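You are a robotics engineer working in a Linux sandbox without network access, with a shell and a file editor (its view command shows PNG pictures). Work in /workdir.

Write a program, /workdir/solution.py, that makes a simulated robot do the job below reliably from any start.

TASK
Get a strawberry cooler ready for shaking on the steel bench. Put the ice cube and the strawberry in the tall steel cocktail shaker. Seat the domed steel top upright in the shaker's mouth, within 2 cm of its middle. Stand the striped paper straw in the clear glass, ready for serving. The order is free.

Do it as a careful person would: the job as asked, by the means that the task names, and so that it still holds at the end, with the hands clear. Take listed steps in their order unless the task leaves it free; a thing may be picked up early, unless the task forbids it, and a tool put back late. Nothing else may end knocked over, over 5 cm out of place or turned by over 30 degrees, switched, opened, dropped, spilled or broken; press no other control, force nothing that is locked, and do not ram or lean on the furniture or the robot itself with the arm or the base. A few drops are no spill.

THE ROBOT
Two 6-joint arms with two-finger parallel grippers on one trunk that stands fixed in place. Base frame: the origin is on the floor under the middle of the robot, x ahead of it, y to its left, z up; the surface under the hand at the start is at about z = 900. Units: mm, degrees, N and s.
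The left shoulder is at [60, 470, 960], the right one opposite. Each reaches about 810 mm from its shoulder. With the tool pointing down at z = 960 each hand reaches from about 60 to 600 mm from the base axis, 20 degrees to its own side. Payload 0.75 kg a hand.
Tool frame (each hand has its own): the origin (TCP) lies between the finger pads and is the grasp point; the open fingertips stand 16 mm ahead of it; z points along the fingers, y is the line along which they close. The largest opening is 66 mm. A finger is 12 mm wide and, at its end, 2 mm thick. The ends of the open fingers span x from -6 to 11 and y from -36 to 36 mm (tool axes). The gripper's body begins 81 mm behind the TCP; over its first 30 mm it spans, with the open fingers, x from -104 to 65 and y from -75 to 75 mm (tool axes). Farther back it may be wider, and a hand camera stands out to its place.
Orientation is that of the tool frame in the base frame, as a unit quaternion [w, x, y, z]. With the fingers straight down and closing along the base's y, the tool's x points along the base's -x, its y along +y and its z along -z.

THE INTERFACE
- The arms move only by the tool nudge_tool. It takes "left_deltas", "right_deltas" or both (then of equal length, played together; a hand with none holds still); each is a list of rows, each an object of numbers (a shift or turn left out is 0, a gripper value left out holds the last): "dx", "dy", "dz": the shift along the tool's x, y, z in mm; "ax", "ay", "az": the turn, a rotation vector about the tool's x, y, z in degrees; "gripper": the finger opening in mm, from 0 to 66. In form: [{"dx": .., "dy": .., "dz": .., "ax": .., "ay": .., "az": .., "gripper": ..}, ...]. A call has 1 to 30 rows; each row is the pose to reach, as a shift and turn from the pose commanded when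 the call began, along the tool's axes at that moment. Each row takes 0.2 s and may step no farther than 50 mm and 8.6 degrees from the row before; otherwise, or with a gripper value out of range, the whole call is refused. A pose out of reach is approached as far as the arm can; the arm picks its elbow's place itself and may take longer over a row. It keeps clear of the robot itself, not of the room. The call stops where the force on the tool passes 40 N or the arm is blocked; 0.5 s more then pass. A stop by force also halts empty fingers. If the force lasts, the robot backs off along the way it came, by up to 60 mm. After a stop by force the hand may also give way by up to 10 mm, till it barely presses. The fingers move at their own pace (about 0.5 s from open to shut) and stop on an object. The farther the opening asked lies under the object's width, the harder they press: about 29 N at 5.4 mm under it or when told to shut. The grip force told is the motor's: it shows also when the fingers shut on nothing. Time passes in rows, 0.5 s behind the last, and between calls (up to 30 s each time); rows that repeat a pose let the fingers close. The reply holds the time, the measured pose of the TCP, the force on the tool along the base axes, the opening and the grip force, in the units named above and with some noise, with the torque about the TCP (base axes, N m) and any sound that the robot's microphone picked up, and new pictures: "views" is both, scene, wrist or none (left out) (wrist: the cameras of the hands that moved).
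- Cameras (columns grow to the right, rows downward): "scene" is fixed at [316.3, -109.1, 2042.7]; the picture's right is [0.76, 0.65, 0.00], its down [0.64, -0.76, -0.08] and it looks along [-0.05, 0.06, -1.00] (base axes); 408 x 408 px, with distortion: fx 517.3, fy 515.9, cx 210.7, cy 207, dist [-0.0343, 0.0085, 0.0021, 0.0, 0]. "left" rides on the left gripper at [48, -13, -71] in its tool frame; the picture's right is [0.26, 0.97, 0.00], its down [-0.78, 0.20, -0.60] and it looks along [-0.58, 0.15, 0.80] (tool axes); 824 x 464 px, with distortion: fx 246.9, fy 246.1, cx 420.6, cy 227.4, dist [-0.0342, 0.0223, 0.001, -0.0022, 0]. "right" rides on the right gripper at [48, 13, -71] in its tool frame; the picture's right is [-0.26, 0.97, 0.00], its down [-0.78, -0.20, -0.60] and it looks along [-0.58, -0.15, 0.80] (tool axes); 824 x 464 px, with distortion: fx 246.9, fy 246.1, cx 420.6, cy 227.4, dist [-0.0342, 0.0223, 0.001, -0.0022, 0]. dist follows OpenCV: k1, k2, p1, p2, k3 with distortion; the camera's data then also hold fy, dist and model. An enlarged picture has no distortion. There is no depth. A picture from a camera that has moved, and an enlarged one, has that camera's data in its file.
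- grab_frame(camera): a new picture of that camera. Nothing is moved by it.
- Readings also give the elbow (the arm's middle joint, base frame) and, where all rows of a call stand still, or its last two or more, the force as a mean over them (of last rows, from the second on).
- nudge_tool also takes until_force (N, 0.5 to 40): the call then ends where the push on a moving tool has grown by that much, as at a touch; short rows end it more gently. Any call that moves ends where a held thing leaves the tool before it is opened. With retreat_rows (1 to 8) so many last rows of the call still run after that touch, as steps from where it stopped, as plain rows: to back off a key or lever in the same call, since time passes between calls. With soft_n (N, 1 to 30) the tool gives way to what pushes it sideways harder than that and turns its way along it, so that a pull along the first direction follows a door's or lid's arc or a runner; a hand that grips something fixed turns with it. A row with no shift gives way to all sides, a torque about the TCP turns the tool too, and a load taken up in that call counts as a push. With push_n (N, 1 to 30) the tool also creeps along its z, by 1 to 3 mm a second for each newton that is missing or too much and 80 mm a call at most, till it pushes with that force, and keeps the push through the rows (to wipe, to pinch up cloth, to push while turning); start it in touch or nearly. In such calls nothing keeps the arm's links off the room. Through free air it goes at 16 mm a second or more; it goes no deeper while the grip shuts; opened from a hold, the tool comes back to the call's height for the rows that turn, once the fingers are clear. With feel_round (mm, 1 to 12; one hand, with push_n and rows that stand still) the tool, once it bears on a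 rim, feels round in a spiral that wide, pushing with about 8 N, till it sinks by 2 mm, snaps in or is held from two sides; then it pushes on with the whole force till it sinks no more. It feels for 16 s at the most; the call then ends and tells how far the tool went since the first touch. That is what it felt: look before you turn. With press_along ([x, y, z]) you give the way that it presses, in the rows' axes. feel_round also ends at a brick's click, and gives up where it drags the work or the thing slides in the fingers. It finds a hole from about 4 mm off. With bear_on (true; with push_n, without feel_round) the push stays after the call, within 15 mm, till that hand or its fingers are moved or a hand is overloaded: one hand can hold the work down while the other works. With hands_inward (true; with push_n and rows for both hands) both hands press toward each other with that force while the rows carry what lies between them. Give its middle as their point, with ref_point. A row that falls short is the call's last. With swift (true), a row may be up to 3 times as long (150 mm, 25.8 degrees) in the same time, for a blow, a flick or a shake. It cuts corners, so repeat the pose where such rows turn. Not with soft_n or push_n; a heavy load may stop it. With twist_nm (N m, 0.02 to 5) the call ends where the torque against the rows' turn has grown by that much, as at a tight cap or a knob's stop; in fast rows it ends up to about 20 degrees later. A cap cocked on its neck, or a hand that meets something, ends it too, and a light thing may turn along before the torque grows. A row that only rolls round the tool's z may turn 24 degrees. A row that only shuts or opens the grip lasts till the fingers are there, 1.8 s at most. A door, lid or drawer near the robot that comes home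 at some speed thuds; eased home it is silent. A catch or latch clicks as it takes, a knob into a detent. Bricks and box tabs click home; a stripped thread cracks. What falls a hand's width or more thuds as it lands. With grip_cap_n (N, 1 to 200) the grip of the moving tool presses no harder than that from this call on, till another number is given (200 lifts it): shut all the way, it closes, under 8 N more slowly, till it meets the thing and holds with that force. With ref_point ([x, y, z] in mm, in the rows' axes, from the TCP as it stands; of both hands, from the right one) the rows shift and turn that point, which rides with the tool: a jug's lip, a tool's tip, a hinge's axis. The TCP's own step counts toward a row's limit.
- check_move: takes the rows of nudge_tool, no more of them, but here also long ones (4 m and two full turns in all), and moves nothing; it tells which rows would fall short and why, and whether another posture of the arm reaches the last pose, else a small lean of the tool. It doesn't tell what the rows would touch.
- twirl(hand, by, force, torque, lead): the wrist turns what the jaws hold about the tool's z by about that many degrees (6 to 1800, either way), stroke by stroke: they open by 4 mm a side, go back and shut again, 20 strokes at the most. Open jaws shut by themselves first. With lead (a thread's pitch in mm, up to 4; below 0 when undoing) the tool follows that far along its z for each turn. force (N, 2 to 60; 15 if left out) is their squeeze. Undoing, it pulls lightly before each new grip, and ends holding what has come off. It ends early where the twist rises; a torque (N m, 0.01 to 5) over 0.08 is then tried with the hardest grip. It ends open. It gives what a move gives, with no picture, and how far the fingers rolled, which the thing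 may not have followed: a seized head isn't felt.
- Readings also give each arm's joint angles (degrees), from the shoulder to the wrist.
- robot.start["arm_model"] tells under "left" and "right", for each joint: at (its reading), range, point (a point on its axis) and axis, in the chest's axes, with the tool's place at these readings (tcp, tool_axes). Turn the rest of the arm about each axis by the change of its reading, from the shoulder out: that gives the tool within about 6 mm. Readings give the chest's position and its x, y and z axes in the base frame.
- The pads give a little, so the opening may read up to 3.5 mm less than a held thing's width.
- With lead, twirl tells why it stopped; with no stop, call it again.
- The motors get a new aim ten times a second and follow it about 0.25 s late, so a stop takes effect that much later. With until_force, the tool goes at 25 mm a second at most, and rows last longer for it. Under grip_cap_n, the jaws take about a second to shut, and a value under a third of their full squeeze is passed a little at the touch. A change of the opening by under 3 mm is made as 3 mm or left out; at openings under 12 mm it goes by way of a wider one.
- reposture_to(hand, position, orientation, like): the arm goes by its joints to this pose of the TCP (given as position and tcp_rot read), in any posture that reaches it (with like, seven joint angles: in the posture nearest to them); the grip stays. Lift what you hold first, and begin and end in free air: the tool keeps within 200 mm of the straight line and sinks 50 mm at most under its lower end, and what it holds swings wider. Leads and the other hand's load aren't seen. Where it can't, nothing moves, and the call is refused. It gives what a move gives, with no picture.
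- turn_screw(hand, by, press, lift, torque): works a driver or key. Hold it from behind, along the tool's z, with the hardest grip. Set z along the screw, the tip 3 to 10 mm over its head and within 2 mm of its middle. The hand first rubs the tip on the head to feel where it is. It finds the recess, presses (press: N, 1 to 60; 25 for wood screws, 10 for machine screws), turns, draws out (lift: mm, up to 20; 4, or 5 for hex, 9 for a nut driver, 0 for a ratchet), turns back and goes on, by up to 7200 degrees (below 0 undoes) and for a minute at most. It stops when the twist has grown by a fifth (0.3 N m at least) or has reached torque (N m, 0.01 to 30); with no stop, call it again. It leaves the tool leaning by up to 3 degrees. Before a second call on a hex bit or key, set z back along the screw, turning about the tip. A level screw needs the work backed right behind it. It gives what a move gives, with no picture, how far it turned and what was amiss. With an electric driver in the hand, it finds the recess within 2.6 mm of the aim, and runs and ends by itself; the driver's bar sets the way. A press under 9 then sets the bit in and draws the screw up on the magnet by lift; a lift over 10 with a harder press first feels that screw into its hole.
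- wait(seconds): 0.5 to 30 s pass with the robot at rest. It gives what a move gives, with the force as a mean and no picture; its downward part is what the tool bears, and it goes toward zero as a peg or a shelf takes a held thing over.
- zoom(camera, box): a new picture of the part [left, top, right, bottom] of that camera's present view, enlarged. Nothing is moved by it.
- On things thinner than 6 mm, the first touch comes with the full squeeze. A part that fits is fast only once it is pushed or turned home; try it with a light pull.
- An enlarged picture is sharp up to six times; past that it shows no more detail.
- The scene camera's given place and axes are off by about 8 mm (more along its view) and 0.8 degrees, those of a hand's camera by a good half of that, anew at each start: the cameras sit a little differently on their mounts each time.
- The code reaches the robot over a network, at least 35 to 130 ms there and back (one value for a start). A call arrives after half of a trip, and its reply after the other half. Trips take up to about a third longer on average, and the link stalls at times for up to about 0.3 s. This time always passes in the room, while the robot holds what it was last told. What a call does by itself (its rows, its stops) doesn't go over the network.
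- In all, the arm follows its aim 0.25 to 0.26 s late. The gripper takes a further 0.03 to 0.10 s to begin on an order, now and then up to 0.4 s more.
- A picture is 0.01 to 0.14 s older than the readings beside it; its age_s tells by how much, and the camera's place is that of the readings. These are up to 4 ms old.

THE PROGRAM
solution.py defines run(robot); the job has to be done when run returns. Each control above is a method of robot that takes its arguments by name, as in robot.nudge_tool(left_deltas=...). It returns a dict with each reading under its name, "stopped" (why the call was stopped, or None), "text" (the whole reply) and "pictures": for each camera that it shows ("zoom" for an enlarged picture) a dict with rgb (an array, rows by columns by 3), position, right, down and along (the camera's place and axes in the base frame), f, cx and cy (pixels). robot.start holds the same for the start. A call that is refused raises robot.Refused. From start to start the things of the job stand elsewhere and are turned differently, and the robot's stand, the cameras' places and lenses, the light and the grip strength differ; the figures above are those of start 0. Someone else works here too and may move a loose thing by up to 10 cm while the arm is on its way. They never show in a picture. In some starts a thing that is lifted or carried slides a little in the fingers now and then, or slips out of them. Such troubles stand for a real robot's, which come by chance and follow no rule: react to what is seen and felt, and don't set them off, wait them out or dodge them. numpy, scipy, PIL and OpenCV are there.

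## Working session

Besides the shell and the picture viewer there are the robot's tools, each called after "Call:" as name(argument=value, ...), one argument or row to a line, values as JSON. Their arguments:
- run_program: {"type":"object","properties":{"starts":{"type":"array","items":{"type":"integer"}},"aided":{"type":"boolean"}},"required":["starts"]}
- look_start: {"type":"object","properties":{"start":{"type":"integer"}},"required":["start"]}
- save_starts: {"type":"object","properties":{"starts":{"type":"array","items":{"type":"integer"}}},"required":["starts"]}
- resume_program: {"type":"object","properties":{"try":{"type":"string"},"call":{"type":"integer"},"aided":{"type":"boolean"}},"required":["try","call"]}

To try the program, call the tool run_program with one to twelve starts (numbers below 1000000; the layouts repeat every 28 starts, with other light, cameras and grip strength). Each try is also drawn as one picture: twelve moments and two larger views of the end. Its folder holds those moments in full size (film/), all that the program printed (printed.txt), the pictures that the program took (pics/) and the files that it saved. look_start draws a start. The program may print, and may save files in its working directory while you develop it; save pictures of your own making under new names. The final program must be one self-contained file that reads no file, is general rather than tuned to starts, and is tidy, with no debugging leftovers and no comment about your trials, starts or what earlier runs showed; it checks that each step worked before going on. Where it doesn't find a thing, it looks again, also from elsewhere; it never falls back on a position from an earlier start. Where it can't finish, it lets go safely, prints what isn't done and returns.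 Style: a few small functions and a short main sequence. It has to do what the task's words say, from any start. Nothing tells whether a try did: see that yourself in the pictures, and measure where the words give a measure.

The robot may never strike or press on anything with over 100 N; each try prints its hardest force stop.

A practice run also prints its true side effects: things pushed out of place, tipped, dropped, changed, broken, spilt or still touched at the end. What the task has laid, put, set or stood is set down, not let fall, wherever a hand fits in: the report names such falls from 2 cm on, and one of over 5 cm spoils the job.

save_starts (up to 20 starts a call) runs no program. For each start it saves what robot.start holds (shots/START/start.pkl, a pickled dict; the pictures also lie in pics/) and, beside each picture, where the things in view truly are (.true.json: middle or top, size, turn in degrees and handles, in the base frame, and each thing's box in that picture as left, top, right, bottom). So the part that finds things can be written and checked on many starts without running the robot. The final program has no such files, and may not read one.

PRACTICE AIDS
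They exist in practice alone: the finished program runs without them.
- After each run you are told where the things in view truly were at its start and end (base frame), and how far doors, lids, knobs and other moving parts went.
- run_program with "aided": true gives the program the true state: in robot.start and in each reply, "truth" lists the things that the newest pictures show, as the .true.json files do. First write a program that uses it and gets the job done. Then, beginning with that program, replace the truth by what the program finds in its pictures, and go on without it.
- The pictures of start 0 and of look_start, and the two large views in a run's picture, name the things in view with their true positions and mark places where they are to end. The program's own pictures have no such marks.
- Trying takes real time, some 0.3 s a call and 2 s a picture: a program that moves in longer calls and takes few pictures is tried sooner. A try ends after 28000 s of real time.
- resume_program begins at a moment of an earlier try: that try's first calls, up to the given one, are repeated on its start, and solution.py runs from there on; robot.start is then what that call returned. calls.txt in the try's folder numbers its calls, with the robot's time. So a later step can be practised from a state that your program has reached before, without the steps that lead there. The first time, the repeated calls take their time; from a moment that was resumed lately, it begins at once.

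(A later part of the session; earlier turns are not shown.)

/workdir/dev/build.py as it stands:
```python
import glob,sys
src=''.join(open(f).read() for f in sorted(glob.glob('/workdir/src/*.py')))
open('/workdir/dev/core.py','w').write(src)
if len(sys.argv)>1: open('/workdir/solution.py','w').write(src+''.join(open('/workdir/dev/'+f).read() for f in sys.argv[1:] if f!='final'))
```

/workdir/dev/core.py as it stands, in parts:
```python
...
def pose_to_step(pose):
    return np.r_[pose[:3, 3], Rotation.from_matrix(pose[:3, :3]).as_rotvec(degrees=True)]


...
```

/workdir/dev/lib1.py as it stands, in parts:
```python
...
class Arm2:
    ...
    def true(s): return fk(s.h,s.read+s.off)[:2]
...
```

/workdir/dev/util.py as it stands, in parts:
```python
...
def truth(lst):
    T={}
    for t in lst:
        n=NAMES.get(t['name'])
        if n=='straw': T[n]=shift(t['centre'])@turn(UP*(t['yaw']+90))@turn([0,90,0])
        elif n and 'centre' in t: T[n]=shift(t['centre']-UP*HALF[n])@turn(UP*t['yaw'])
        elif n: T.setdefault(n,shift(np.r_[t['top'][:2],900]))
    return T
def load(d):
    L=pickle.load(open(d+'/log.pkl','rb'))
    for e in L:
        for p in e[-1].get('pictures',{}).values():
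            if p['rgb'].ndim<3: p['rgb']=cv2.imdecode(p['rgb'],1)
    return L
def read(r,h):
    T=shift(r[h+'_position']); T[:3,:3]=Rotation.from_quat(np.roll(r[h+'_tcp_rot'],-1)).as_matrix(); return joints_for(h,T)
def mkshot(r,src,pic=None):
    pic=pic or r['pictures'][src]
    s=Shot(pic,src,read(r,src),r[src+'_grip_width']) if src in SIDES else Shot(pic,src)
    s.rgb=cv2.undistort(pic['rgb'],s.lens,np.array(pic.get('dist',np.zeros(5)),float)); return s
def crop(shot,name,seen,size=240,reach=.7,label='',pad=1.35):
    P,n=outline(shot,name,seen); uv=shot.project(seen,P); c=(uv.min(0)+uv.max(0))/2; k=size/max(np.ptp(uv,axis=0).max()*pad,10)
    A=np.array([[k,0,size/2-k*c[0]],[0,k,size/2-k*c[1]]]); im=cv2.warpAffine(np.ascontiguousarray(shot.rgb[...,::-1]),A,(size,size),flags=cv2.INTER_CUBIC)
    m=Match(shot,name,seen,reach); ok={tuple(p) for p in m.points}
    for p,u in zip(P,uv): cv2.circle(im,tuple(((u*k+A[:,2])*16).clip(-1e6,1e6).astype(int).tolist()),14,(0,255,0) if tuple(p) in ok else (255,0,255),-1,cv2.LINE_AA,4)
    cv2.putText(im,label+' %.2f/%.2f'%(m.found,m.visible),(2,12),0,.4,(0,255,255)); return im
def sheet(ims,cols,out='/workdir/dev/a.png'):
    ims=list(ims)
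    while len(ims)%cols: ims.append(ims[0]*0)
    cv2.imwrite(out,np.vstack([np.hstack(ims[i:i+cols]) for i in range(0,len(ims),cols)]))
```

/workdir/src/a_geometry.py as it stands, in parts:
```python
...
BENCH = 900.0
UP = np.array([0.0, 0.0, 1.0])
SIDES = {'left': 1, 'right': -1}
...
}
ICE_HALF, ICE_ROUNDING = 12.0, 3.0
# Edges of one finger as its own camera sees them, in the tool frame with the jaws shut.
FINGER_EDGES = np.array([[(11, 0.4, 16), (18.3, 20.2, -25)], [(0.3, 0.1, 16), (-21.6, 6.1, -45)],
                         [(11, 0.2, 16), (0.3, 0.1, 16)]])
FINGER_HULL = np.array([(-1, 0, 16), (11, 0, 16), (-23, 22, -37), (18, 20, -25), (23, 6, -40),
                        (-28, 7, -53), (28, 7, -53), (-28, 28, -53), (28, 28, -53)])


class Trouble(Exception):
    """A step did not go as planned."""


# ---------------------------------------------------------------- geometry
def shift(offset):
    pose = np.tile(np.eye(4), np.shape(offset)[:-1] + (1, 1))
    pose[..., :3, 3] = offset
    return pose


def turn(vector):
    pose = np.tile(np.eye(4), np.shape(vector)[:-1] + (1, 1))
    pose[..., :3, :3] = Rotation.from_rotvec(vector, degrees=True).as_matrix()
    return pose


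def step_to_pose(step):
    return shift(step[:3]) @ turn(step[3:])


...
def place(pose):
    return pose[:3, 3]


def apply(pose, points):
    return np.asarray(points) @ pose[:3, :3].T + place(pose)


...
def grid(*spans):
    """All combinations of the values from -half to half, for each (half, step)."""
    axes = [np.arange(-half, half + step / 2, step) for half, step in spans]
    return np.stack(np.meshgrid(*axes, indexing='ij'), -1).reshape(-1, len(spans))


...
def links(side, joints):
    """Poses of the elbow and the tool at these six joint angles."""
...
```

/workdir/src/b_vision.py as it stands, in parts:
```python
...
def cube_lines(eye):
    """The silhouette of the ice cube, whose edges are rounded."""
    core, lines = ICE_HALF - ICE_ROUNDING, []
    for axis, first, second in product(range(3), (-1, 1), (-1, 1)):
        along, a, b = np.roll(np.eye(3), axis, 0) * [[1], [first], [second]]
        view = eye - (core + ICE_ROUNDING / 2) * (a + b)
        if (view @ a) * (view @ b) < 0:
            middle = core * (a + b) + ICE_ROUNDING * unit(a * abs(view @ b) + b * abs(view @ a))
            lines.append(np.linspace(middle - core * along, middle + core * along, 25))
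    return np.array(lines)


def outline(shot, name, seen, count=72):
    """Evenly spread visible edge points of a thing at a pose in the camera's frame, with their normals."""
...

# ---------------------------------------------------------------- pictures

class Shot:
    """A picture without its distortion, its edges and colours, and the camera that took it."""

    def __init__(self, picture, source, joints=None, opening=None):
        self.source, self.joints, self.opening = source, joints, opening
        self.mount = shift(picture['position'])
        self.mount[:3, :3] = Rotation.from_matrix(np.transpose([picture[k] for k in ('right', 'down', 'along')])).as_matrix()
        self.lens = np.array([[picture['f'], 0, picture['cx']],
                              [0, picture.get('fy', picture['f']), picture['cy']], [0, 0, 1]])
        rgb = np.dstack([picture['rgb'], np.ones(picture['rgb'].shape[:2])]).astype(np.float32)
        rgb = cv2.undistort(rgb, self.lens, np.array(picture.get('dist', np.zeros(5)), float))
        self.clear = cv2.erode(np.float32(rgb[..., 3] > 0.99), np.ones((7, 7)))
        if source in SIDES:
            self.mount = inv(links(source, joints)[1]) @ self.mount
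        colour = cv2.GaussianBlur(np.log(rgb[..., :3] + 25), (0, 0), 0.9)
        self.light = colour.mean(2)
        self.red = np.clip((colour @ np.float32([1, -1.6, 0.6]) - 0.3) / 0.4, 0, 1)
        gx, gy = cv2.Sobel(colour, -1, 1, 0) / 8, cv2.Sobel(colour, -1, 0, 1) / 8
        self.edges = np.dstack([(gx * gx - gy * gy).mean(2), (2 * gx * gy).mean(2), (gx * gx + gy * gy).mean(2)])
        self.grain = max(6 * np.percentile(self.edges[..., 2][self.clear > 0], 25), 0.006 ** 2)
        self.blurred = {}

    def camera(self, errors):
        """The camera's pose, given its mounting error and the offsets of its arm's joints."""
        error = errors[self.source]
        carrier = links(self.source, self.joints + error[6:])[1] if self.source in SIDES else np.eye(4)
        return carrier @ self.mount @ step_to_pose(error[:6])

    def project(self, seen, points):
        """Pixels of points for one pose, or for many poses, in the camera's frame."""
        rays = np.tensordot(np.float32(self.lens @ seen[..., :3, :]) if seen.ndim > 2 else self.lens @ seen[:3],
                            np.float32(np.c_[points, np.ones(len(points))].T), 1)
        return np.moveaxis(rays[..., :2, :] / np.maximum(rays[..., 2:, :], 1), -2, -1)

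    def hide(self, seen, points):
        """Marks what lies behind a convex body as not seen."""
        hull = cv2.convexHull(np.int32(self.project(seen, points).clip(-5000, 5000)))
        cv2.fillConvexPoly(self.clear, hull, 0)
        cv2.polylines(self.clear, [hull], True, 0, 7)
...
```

View /workdir/dev/a.png

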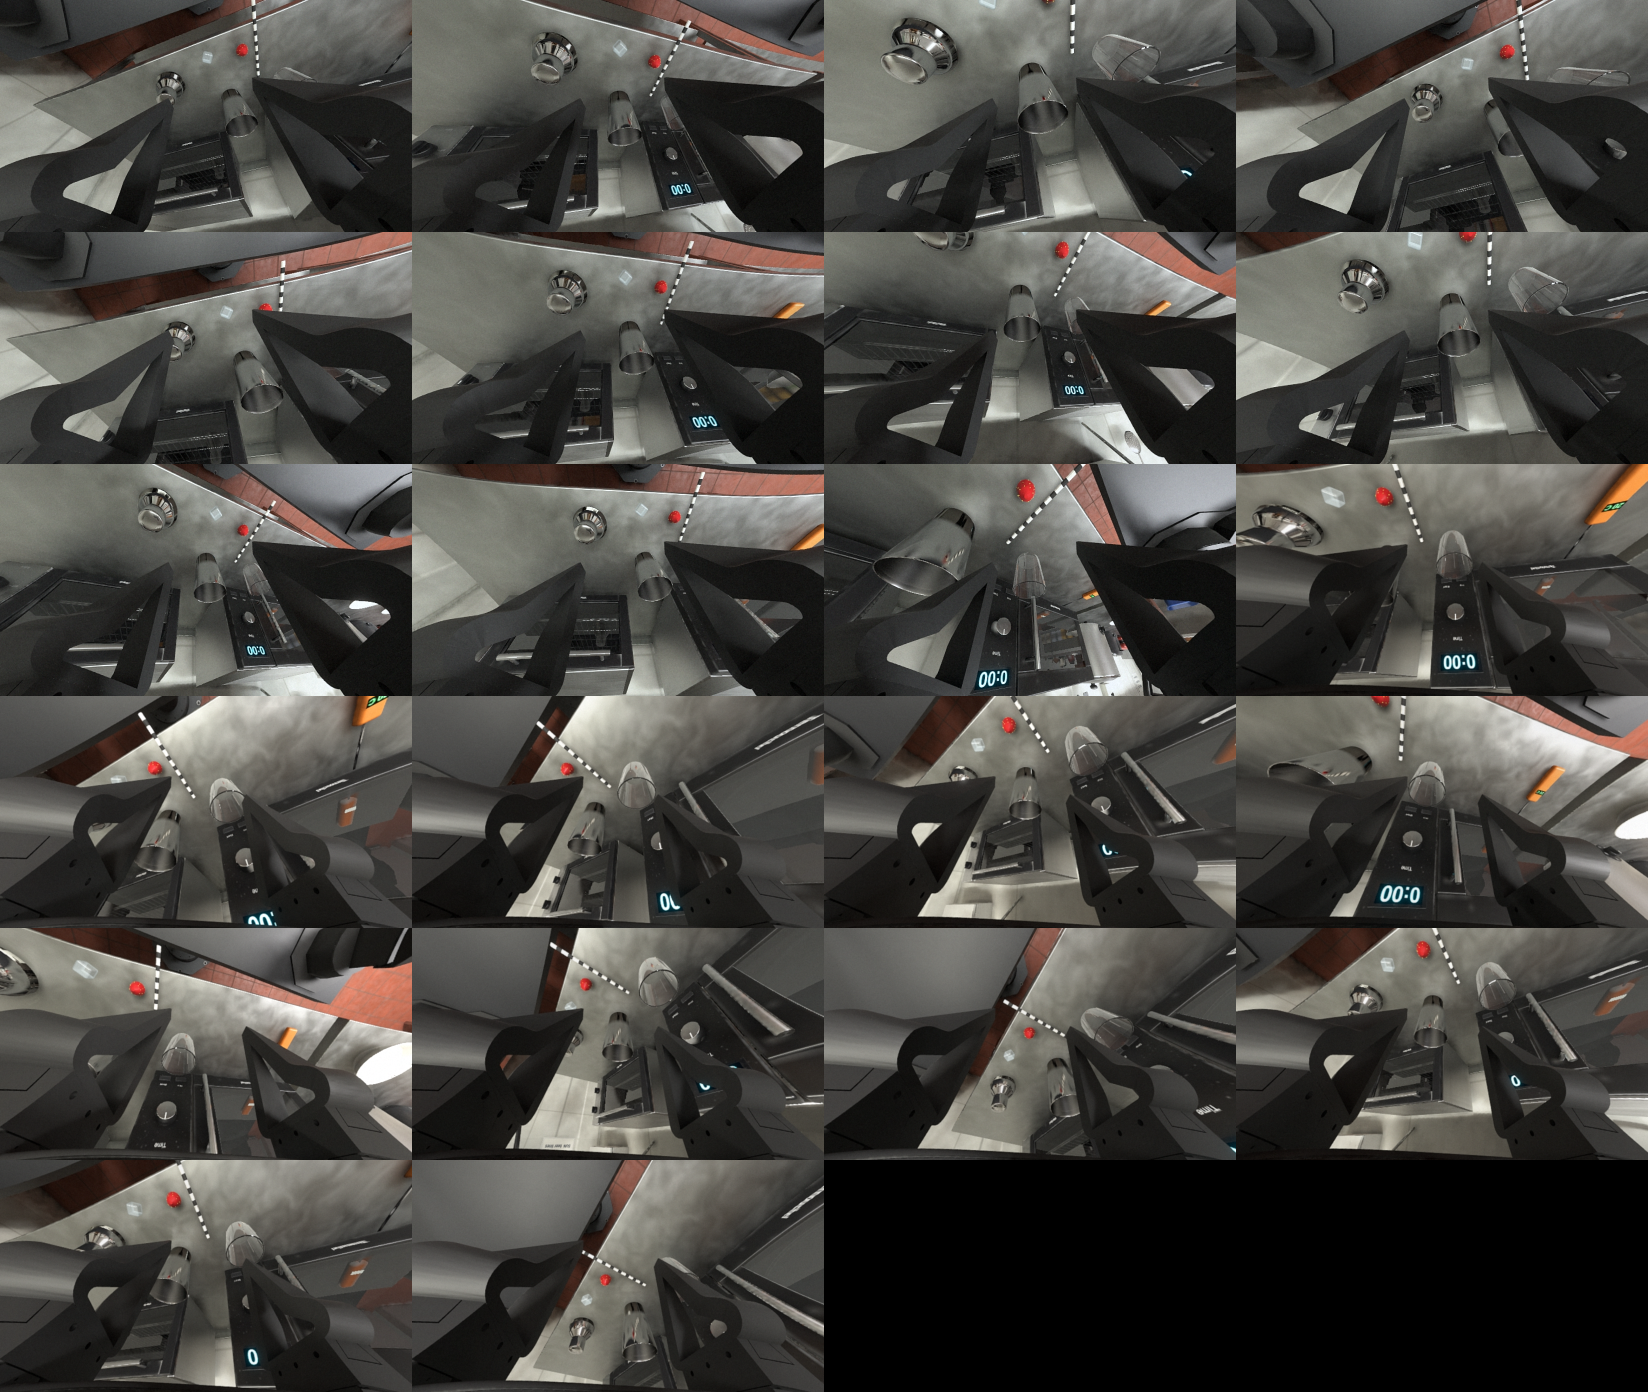

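```bash
cd /workdir && python3 - <<'E'
import re
s=open('src/b_vision.py').read()
a=s.index('# ---------------------------------------------------------------- pictures')
head=s[:a]
head=head.replace("view = eye - (core + ICE_ROUNDING / 2) * (a + b)","view = eye - UP * ICE_HALF - (core + ICE_ROUNDING / 2) * (a + b)").replace("return np.array(lines)\n","return np.array(lines) + UP * ICE_HALF\n")
tail='''# ---------------------------------------------------------------- pictures

class Shot:
    """A picture without its distortion, its edges and colours, and the camera that took it."""

    def __init__(self, picture, side=None, joints=None, opening=None):
        self.side, self.joints, self.opening = side, joints, opening
        camera = shift(picture['position'])
        camera[:3, :3] = Rotation.from_matrix(np.transpose([picture[k] for k in ('right', 'down', 'along')])).as_matrix()
        self.view = inv(camera)
        self.mount = inv(links(side, joints)[1]) @ camera if side else None
        self.lens = np.array([[picture['f'], 0, picture['cx']],
                              [0, picture.get('fy', picture['f']), picture['cy']], [0, 0, 1]])
        rgb = np.dstack([picture['rgb'], np.ones(picture['rgb'].shape[:2])]).astype(np.float32)
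        rgb = cv2.undistort(rgb, self.lens, np.array(picture.get('dist', np.zeros(5)), float))
        self.frame = cv2.erode(np.uint8(rgb[..., 3] > 0.99), np.ones((7, 7)))
        self.clear = self.frame.copy()
        colour = cv2.GaussianBlur(np.log(rgb[..., :3] + PEDESTAL), (0, 0), SMOOTH)
        self.light = colour.mean(2)
        self.red = np.clip((colour @ np.float32([1, -1.6, 0.6]) - 0.3) / 0.4, 0, 1)
        gx, gy = cv2.Sobel(colour, -1, 1, 0) / 8, cv2.Sobel(colour, -1, 0, 1) / 8
        self.edges = np.dstack([(gx * gx - gy * gy).mean(2), (2 * gx * gy).mean(2), (gx * gx + gy * gy).mean(2)])
        self.grain = max(GRAIN * np.percentile(self.edges[..., 2][self.frame > 0], 25), 0.004 ** 2)
        self.blurred = {}

    def view_with(self, errors):
        """From base to camera frame, given the offsets of the arm's joints and the camera's mounting error."""
        return inv(links(self.side, self.joints + errors[:6])[1] @ self.mount @ step_to_pose(errors[6:]))

    def correct(self, errors):
        self.view, self.clear = self.view_with(errors), self.frame.copy()
        for sign in (-1, 1):
            self.hide(inv(self.mount @ step_to_pose(errors[6:])), (FINGER_HULL + [0, self.opening / 2, 0]) * [1, sign, 1])
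        return self

    def project(self, seen, points):
        """Pixels of points for one pose, or for many poses, in the camera's frame."""
        rays = np.tensordot(self.lens @ seen[..., :3, :], np.c_[points, np.ones(len(points))].T, 1)
        return np.moveaxis(rays[..., :2, :] / np.maximum(rays[..., 2:, :], 1), -2, -1)

    def hide(self, seen, points):
        """Marks what lies behind a convex body as not seen."""
        hull = cv2.convexHull(np.int32(self.project(seen, points).clip(-20000, 20000)))
        cv2.fillConvexPoly(self.clear, hull, 0)
        cv2.polylines(self.clear, [hull], True, 0, 7)

    def edge_field(self, blur):
        """Edge directions as doubled angles, with strong and faint edges counting nearly alike."""
        if blur not in self.blurred:
            field = self.edges[..., :2] / (self.edges[..., 2:] + np.float32(2 * self.grain))
            self.blurred[blur] = cv2.GaussianBlur(field, (0, 0), blur) * np.hypot(1, blur / 2).item()
        return self.blurred[blur]


def sample(image, pixels, how=cv2.INTER_LINEAR):
    return cv2.remap(image, np.float32(pixels[..., 0]), np.float32(pixels[..., 1]), how)


def doubled(normals):
    return np.c_[normals[:, 0] ** 2 - normals[:, 1] ** 2, 2 * normals.prod(1)]


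def likeness(shot, name, poses):
    """How much the picture looks like the thing at each of many neighbouring poses."""
    seen = shot.view @ poses
    middle = seen[len(seen) // 2]
    if middle[2, 3] < 30:
        return np.zeros(len(seen))
    if name == 'straw':
        pixels = shot.project(seen, np.outer(np.arange(-96, 97, 12), UP))
        stripes = (np.diff(sample(shot.light, pixels)) * np.tile([-2.5, 2.5], 8)).clip(-1, 1)
        return (stripes * sample(shot.clear, pixels)[:, 1:]).mean(1)
    points, normals = outline(shot, name, middle, 48)
    pixels = shot.project(seen, points)
    if name == 'strawberry':
        centre = pixels.mean(1, keepdims=True)
        votes = sample(shot.red, centre + 0.7 * (pixels - centre)) - sample(shot.red, centre + 1.3 * (pixels - centre))
    else:
        blur = int(np.clip(1.3 * shot.lens[0, 0] / middle[2, 3], 1, 5))
        votes = np.einsum('nkc,kc->nk', sample(shot.edge_field(blur), pixels), np.float32(doubled(normals)))
    return (votes * sample(shot.clear, pixels)).mean(1)


class Match:
    """The edges of a picture that lie within some millimetres of a thing's outline."""

    def __init__(self, shot, name, seen, reach):
        points, normals = outline(shot, name, seen)
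        pixels = shot.project(seen, points)
        self.scale = np.clip(shot.lens[0, 0] / max(apply(seen, points)[:, 2].mean(), 1), 1, 6)
        reach = max(reach * self.scale, 1)
        offsets = np.arange(-np.ceil(reach) - 1, np.ceil(reach) + 2)
        edges = sample(shot.edges, pixels[:, None] + offsets[:, None] * normals[:, None], cv2.INTER_CUBIC)
        power = np.einsum('kmc,kc->km', edges[..., :2], doubled(normals)).clip(1e-9)
        before, here, after = power[:, :-2], power[:, 1:-1], power[:, 2:]
        peaks = offsets[1:-1] + (after - before) / (4 * here - 2 * before - 2 * after + 1e-12)
        good = (here >= np.maximum(before, after)) & (here > shot.grain) & (here > 0.7 * edges[:, 1:-1, 2])
        merit = good * (np.abs(peaks) <= reach) * here ** 0.2 / (1 + (peaks / reach) ** 2)
        visible = sample(shot.clear, pixels[None])[0] > 0
        found = visible & merit.any(1)
        self.shot, self.name, self.points, self.normals = shot, name, points[found], normals[found]
        self.pixels = (pixels + np.take_along_axis(peaks, merit.argmax(1)[:, None], 1) * normals)[found]
        self.visible, self.found = visible.mean(), found.mean()

    def misfit(self, seen):
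        gaps = ((self.shot.project(seen, self.points) - self.pixels) * self.normals).sum(1)
        return gaps / self.scale ** 0.5


def solve(matches, poses, spread, start):
    """The parameters whose poses fit the matches best, with outliers counting little."""
    def misfit(x):
        seen = poses(x)
        gaps = np.concatenate([match.misfit(seen[match.shot, match.name]) for match in matches])
        return np.r_[gaps / (1 + gaps ** 2) ** 0.35, x / spread]
    return least_squares(misfit, start, x_scale=spread, method='lm', ftol=1e-3, xtol=1e-3).x


def refine(poses, spread, start, reaches=(4, 2.5, 1.5, 1)):
    """Fits parameters to edges; poses(parameters) maps (shot, name) to a pose in that camera's frame."""
    def matches(x, reach):
        return [Match(shot, name, seen, reach) for (shot, name), seen in poses(x).items()]
    for reach in reaches:
        start = solve(matches(start, reach), poses, np.array(spread), start)
    return start, matches(start, 0.8)


class Sighting:
    """A thing's pose fitted to pictures, and the share of its visible outline that lies on edges."""

    def __init__(self, name, shots, guess, spread):
        step, self.matches = refine(lambda x: {(shot, name): shot.view @ nudged(guess, x) for shot in shots},
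                                    spread, np.zeros(6))
        self.pose = nudged(guess, step)
        self.support = sum(m.found for m in self.matches) / max(sum(m.visible for m in self.matches), 0.6)


def resting(name, yaw):
    pose = shift(UP * BENCH) @ turn(UP * yaw)
    return pose @ shift(UP * 4) @ turn([0, 90, 0]) if name == 'straw' else pose


def find(name, shots, centre, half, spread=ON_BENCH):
    """The best sighting of a thing on the bench within half (x, y) of a centre, or None."""
    cell = shift(grid((30, 2.5), (30, 2.5), (0, 1)))
    peaks = []
    for spot in grid((half[0] - 30, 60), (half[1] - 30, 60), (0, 1)) + [*centre[:2], 0]:
        for yaw in YAWS.get(name, [0]):
            poses = cell @ (shift(spot) @ resting(name, yaw))
            votes = sum(likeness(shot, name, poses) for shot in shots)
            peaks.append((votes.max(), poses[votes.argmax()].copy()))
    peaks.sort(key=lambda peak: -peak[0])
    out = [Sighting(name, shots, pose, spread) for _, pose in peaks[:4]]
    for s, p in zip(out, peaks):
        s.vote = p[0]
    return out
'''
open('src/b_vision.py','w').write(head+tail)
s=open('src/a_geometry.py').read()
s=s.replace("ICE_HALF, ICE_ROUNDING = 12.0, 3.0\n","""ICE_HALF, ICE_ROUNDING = 12.0, 3.0
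PEDESTAL, SMOOTH, GRAIN = 40, 0.9, 4
YAWS = {'ice': range(0, 90, 15), 'straw': range(-90, 90, 2)}
# How far a pose may differ from its guess: shifts along and turns about the base axes.
ON_BENCH = (20, 20, 0.5, 0.3, 0.3, 20)
ANYHOW = (20, 20, 20, 5, 5, 20)
""")
s=s.replace('''def apply(pose, points):''','''def nudged(pose, step):
    """A pose shifted along the base axes and turned about them on the spot."""
    return shift(place(pose)) @ step_to_pose(step) @ shift(-place(pose)) @ pose


def apply(pose, points):''')
open('src/a_geometry.py','w').write(s)
s=open('dev/util.py').read()
s=s.replace("if src in SIDES else Shot(pic,src)","if src in SIDES else Shot(pic)")
s+='''CAL=pickle.load(open('/workdir/dev/cal.pkl','rb'))
def olderr(s,h,shot):
    x=CAL[s,h]; R=shot.mount[:3,:3]; return np.r_[x[:6],R.T@x[9:],R.T@x[6:9]]
def views(s,cal=True,sel=slice(None)):
    L=load(f'/workdir/runs/005_start{s}'); T=truth(L[0][1]['truth']); out=[]
    for h in SIDES:
        for r in [r for t,r in L if t=='view' and h in r['pictures']][sel]:
            sh=mkshot(r,h); sh.T=truth(r['truth']); out.append(sh.correct(olderr(s,h,sh)) if cal else sh)
            for n in sh.T: T.setdefault(n,sh.T[n])
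    return out,T
'''
open('dev/util.py','w').write(s)
E
cat > dev/t1.py <<'E'
from util import *
ims=[];big=[]
for s,k in((0,14),(2,18),(4,6),(9,20),(15,3),(13,15)):
    V,T=views(s); sh=V[k]; print(sh.grain**.5,sh.lens[0,0])
    for n in sorted(T): ims.append(crop(sh,n,sh.view@T[n],label=n))
    im=sh.rgb[...,::-1].copy(); im[sh.clear==0,0]=120; ims.append(cv2.resize(im,(480,240))[:,:240]); ims.append(cv2.resize(im,(480,240))[:,240:])
sheet(ims,8)
E
python3 dev/t1.py
```

```text
0.008215082 246.9
0.011649288 246.9
0.012388452 246.9
0.009695025 246.9
0.010694366 246.9Traceback (most recent call last):
  File "/workdir/dev/t1.py", line 4, in <module>
    V,T=views(s); sh=V[k]; print(sh.grain**.5,sh.lens[0,0])
        ~~~~~^^^
  File "/workdir/dev/util.py", line 45, in views
    sh=mkshot(r,h); sh.T=truth(r['truth']); out.append(sh.correct(olderr(s,h,sh)) if cal else sh)
                                                                  ~~~~~~^^^^^^^^
  File "/workdir/dev/util.py", line 40, in olderr
    x=CAL[s,h]; R=shot.mount[:3,:3]; return np.r_[x[:6],R.T@x[9:],R.T@x[6:9]]
      ~~~^^^^^
KeyError: (13, 'right')
```

View /workdir/dev/a.png

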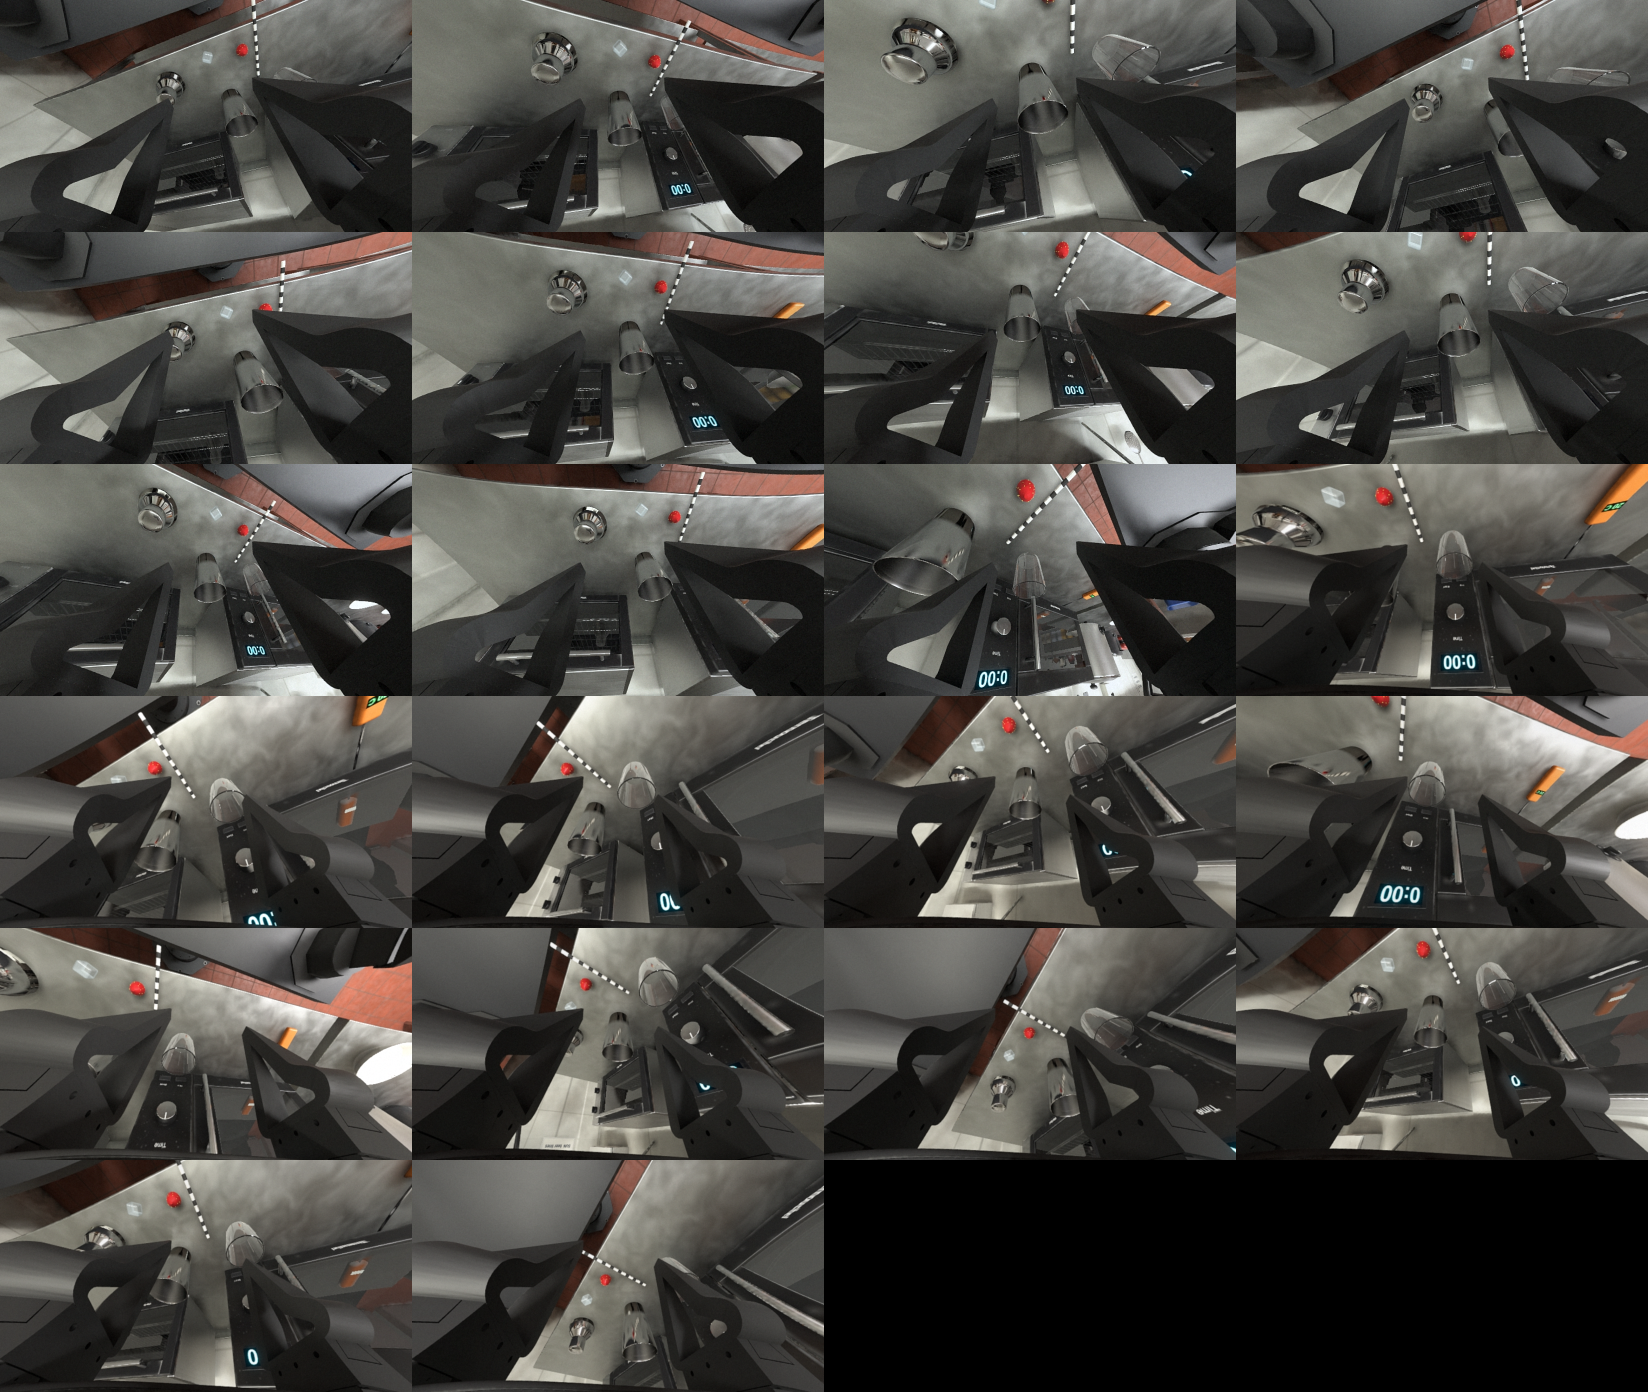

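```bash
cd /workdir && sed -i 's/,(15,3),(13,15))/)/' dev/t1.py && python3 dev/t1.py && python3 -c "
import pickle
print(sorted({(pickle.load(open(f'shots/{s}/start.pkl','rb'))['pictures'][h]['f'],) for s in range(40) for h in ('left','right')}))"
```

```text
0.008215082 246.9
0.011649288 246.9
0.012388452 246.9
0.009695025 246.9
[(246.9,)]
```

View /workdir/dev/a.png

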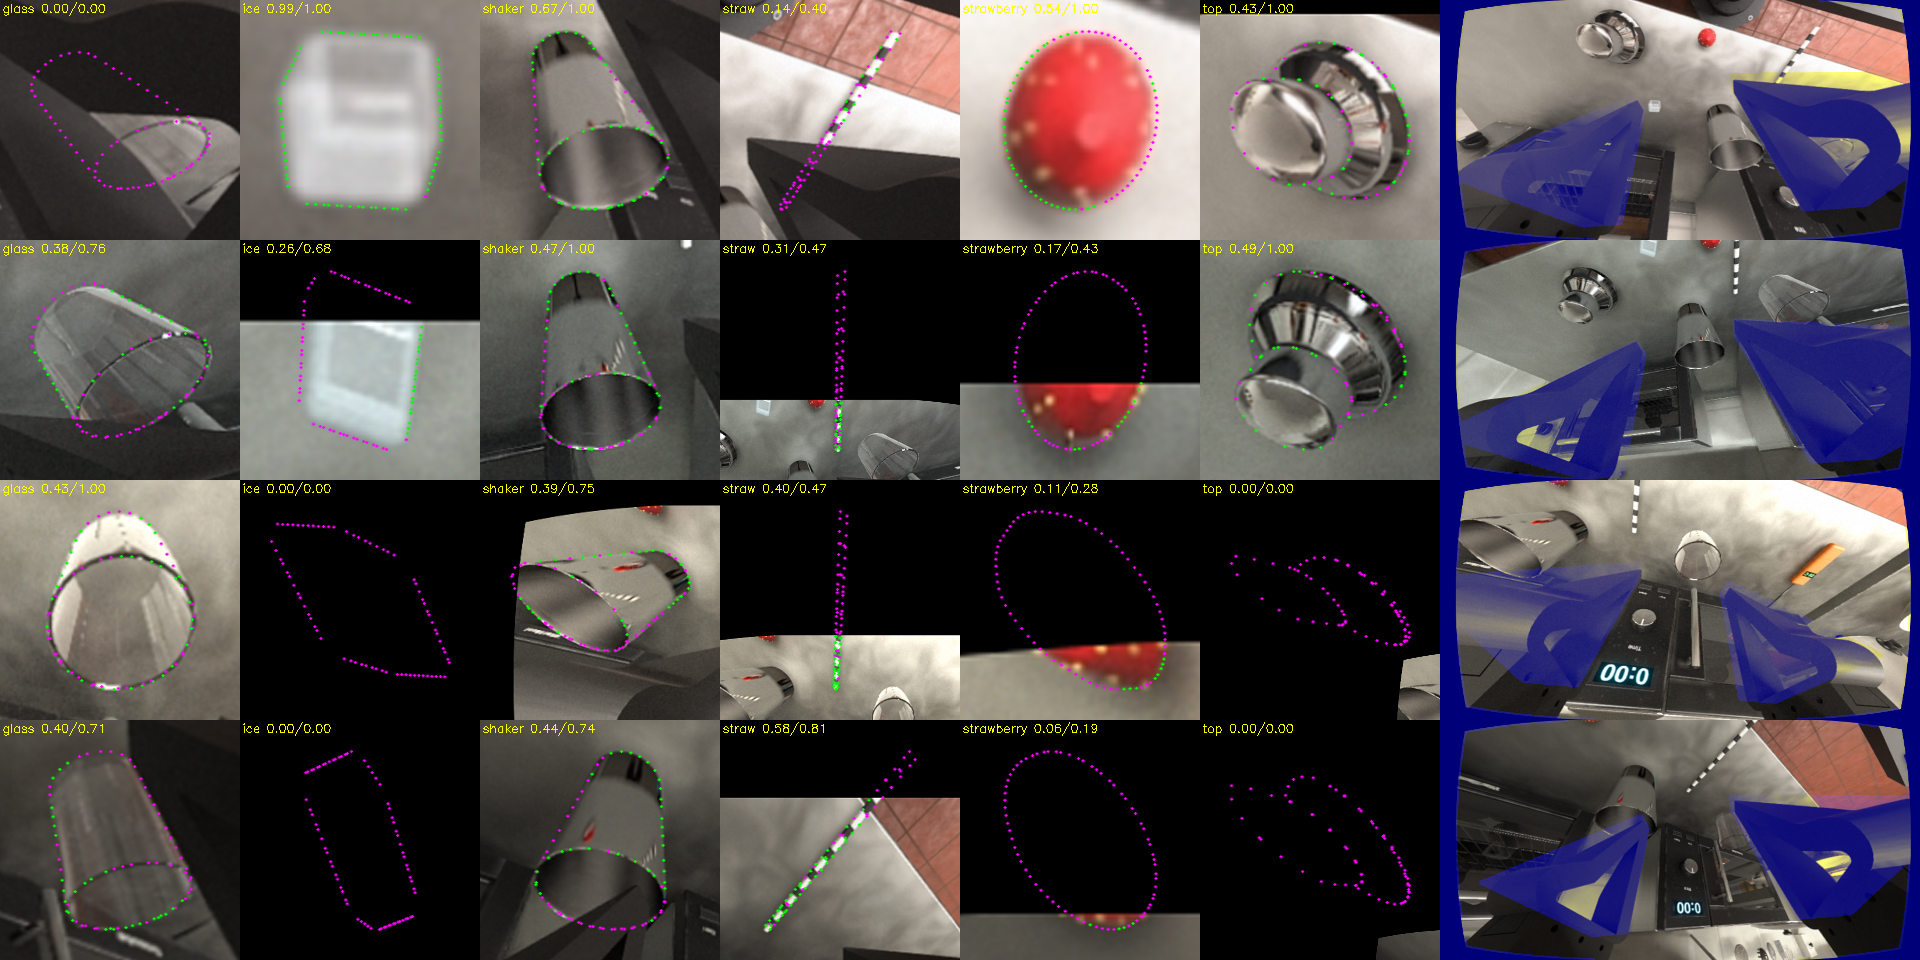

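```bash
cd /workdir && python3 - <<'E'
s=open('src/a_geometry.py').read()
a=s.index('FINGER_HULL'); b=s.index('\n\n\nclass Trouble')
s=s[:a]+'''FINGER_HULL = np.array([(-1, 0, 16), (11, 0, 16), (-24, 24, -37), (18, 21, -25), (18, 45, -50),
                        (-28, 6, -53), (26, 6, -53), (-28, 6, -100), (-28, 45, -100), (26, 6, -75)])'''+s[b:]
open('src/a_geometry.py','w').write(s)
E
cat > dev/t2.py <<'E'
from util import *
for s in (0,2,4,9,15):
    V,T=views(s,sel=slice(0,6))
    for n in T:
        t=time.time(); out=find(n,V,place(T['straw'])+[50,-80,0],(150,360))
        print(s,n,'%.1fs'%(time.time()-t),' | '.join('v%.2f s%.2f d%.1f'%(o.vote,o.support,norm(place(o.pose)-place(T[n]))) for o in out))
E
python3 dev/t2.py
```

```text
0 ice 5.3s v7.46 s0.98 d0.5 | v7.08 s0.98 d0.5 | v5.07 s0.98 d0.5 | v4.84 s0.20 d150.0
0 shaker 1.2s v6.51 s0.70 d0.7 | v5.54 s0.70 d0.7 | v2.27 s0.33 d209.2 | v1.46 s0.21 d265.6
0 strawberry 1.3s v6.63 s0.63 d1.1 | v4.08 s0.67 d1.1 | v0.14 s0.08 d317.7 | v0.12 s0.11 d315.6
0 top 1.5s v3.69 s0.50 d1.1 | v3.21 s0.20 d265.7 | v2.86 s0.22 d264.3 | v2.16 s0.28 d10.7
0 straw 15.4s v6.78 s0.54 d25.0 | v6.75 s0.67 d1.1 | v6.62 s0.55 d25.0 | v6.62 s0.67 d1.1
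0 glass 1.1s v5.63 s0.55 d1.4 | v2.88 s0.40 d208.8 | v2.48 s0.41 d208.8 | v1.51 s0.22 d53.1
2 ice 4.9s v6.26 s0.67 d1.7 | v5.89 s0.40 d92.0 | v5.59 s0.39 d92.4 | v5.52 s0.40 d91.5
2 shaker 1.1s v6.02 s0.62 d0.7 | v3.34 s0.61 d0.7 | v2.11 s0.29 d174.7 | v2.00 s0.26 d8.7
2 strawberry 1.1s v8.77 s0.62 d0.9 | v0.44 s0.13 d20.2 | v0.07 s0.08 d207.0 | v0.06 s0.09 d210.9
2 top 1.4s v4.16 s0.54 d0.4 | v3.57 s0.54 d0.8 | v2.97 s0.18 d201.5 | v2.75 s0.19 d201.7
2 straw 14.9s v8.80 s0.67 d0.7 | v8.74 s0.67 d0.7 | v8.52 s0.59 d24.6 | v8.49 s0.67 d0.7
2 glass 1.1s v5.42 s0.56 d1.4 | v2.52 s0.34 d174.2 | v1.31 s0.18 d32.4 | v1.20 s0.20 d181.2
4 ice 5.0s v7.71 s0.48 d62.1 | v7.56 s0.47 d61.9 | v7.53 s0.47 d62.7 | v7.27 s0.47 d61.9
4 shaker 1.2s v6.37 s0.68 d1.5 | v4.56 s0.68 d1.5 | v1.49 s0.19 d99.6 | v1.44 s0.29 d250.3
4 strawberry 1.2s v10.38 s0.70 d0.7 | v0.63 s0.10 d124.3 | v0.41 s0.11 d114.1 | v0.30 s0.07 d113.3
4 top 1.4s v4.46 s0.45 d0.1 | v3.24 s0.22 d187.6 | v2.28 s0.21 d179.0 | v2.22 s0.21 d16.8
4 straw 17.2s v8.38 s0.71 d0.7 | v8.35 s0.71 d0.7 | v8.32 s0.64 d24.6 | v8.31 s0.64 d24.6
4 glass 1.2s v4.88 s0.54 d2.0 | v4.71 s0.55 d2.0 | v2.57 s0.34 d250.4 | v1.47 s0.33 d250.5
9 ice 4.9s v6.14 s0.49 d0.8 | v6.13 s0.47 d99.3 | v6.10 s0.44 d98.8 | v6.10 s0.46 d99.0
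9 shaker 1.2s v6.30 s0.74 d1.2 | v1.85 s0.36 d255.5 | v1.63 s0.37 d255.5 | v1.39 s0.14 d26.8
9 strawberry 1.2s v8.72 s0.73 d0.7 | v5.62 s0.29 d7.1 | v0.38 s0.09 d20.7 | v0.33 s0.08 d23.8
9 top 1.4s v4.01 s0.48 d0.4 | v3.95 s0.48 d0.4 | v2.45 s0.24 d459.0 | v2.32 s0.14 d297.2
9 straw 16.7s v9.93 s0.69 d0.9 | v9.88 s0.69 d0.9 | v9.82 s0.69 d0.9 | v9.54 s0.63 d24.7
9 glass 1.2s v4.27 s0.64 d0.6 | v2.94 s0.60 d0.7 | v2.36 s0.38 d255.1 | v1.47 s0.13 d231.9
15 ice 5.2s v6.08 s0.39 d109.9 | v6.03 s0.39 d110.0 | v6.00 s0.35 d110.3 | v5.91 s0.41 d109.3
15 shaker 1.3s v5.67 s0.68 d0.9 | v2.15 s0.31 d212.0 | v1.11 s0.15 d201.1 | v1.10 s0.13 d76.5
15 strawberry 1.2s v9.05 s0.62 d0.5 | v3.12 s0.18 d7.8 | v2.09 s0.15 d12.4 | v1.42 s0.14 d14.5
15 top 1.5s v2.68 s0.23 d191.5 | v2.34 s0.57 d1.4 | v1.84 s0.21 d350.4 | v1.76 s0.19 d343.1
15 straw 16.6s v10.30 s0.71 d0.9 | v10.17 s0.71 d0.9 | v10.16 s0.71 d0.9 | v9.96 s0.64 d24.9
15 glass 1.2s v5.28 s0.53 d1.5 | v2.52 s0.39 d212.6 | v1.61 s0.22 d6.9 | v1.19 s0.16 d19.2
```

```bash
cd /workdir && cat > dev/t1.py <<'E'
from util import *
ims=[]
n=sys.argv[1]
for s in(0,2,4,9,15):
    V,T=views(s); o=Sighting(n,V,T[n],ON_BENCH); print(s,pose_to_step(inv(T[n])@o.pose),o.support)
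    V=[m.shot for m in o.matches if m.visible>.9]
    for sh in V[:3]+V[-5:]: ims.append(crop(sh,n,sh.view@o.pose,size=190,label=str(s),reach=.8,pad=1.6 if n=='ice' else 1.2))
sheet(ims,8)
E
python3 dev/t1.py ice
```

```text
0 [ 0.5 -0.1  0.   0.3  0.3 -0.1] 0.9897330595482546
2 [-0.4 -1.  -1.3 -0.5 -0.2 -1.4] 0.6703196347031963
4 [-1.  -0.  -1.2 -0.2 -0.1 -0.3] 0.5497470489038787
9 [ -0.5  -0.3  -0.5  -0.    0.  -10.8] 0.522020725388601
15 [ 0.1  0.1 -0.3 -0.3 -0.5  1.1] 0.8414918414918413
```

View /workdir/dev/a.png

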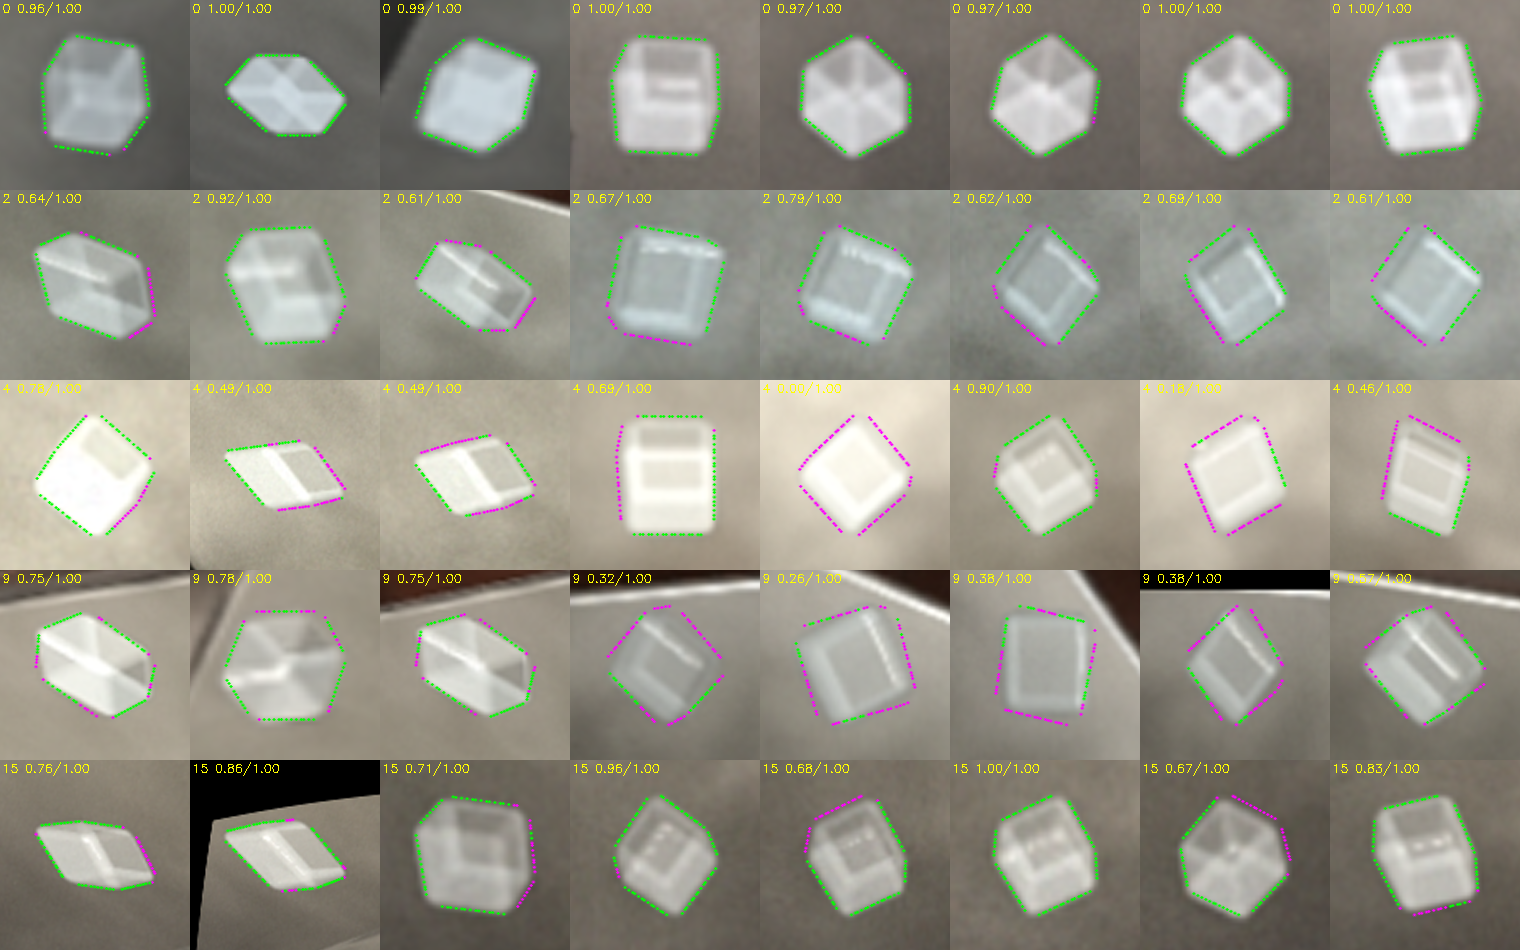

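```bash
cd /workdir && ls shots/2 shots/2/pics; python3 - <<'E'
import json,glob,collections
S=collections.defaultdict(dict)
for f in glob.glob('shots/*/**/*.true.json',recursive=True):
    j=json.load(open(f)); j=j if isinstance(j,list) else j.get('things',j)
    for t in j:
        if 'centre' in t and 'size' in t: S[t['name']][int(f.split('/')[1])]=tuple(t['size'])+tuple(t['foot_top_z'])
for n in S: print(n,collections.Counter(S[n].values()))
print(sorted(S['ice cube'].items())[:16])
E
```

```text
shots/2:
pics
start.pkl

shots/2/pics:
000_left.json
000_left.png
000_left.true.json
000_right.json
000_right.png
000_right.true.json
000_scene.json
000_scene.png
000_scene.true.json
ice cube Counter({(24.0, 24.0, 24.0, 900.0, 924.0): 40})
cocktail shaker Counter({(84.0, 82.0, 142.0, 900.0, 1042.0): 40})
hulled strawberry Counter({(31.0, 31.0, 32.0, 900.0, 932.0): 40})
shaker top Counter({(86.0, 84.0, 93.0, 900.0, 993.0): 40})
paper straw Counter({(8.0, 8.0, 200.0, 900.0, 908.0): 40})
probe thermometer Counter({(34.0, 220.0, 18.0, 900.0, 918.0): 40})
soup bowl Counter({(190.0, 190.0, 53.0, 900.0, 953.0): 23})
water glass Counter({(76.0, 76.0, 98.0, 900.0, 998.0): 28})
[(0, (24.0, 24.0, 24.0, 900.0, 924.0)), (1, (24.0, 24.0, 24.0, 900.0, 924.0)), (2, (24.0, 24.0, 24.0, 900.0, 924.0)), (3, (24.0, 24.0, 24.0, 900.0, 924.0)), (4, (24.0, 24.0, 24.0, 900.0, 924.0)), (5, (24.0, 24.0, 24.0, 900.0, 924.0)), (6, (24.0, 24.0, 24.0, 900.0, 924.0)), (7, (24.0, 24.0, 24.0, 900.0, 924.0)), (8, (24.0, 24.0, 24.0, 900.0, 924.0)), (9, (24.0, 24.0, 24.0, 900.0, 924.0)), (10, (24.0, 24.0, 24.0, 900.0, 924.0)), (11, (24.0, 24.0, 24.0, 900.0, 924.0)), (12, (24.0, 24.0, 24.0, 900.0, 924.0)), (13, (24.0, 24.0, 24.0, 900.0, 924.0)), (14, (24.0, 24.0, 24.0, 900.0, 924.0)), (15, (24.0, 24.0, 24.0, 900.0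, 924.0))]
```

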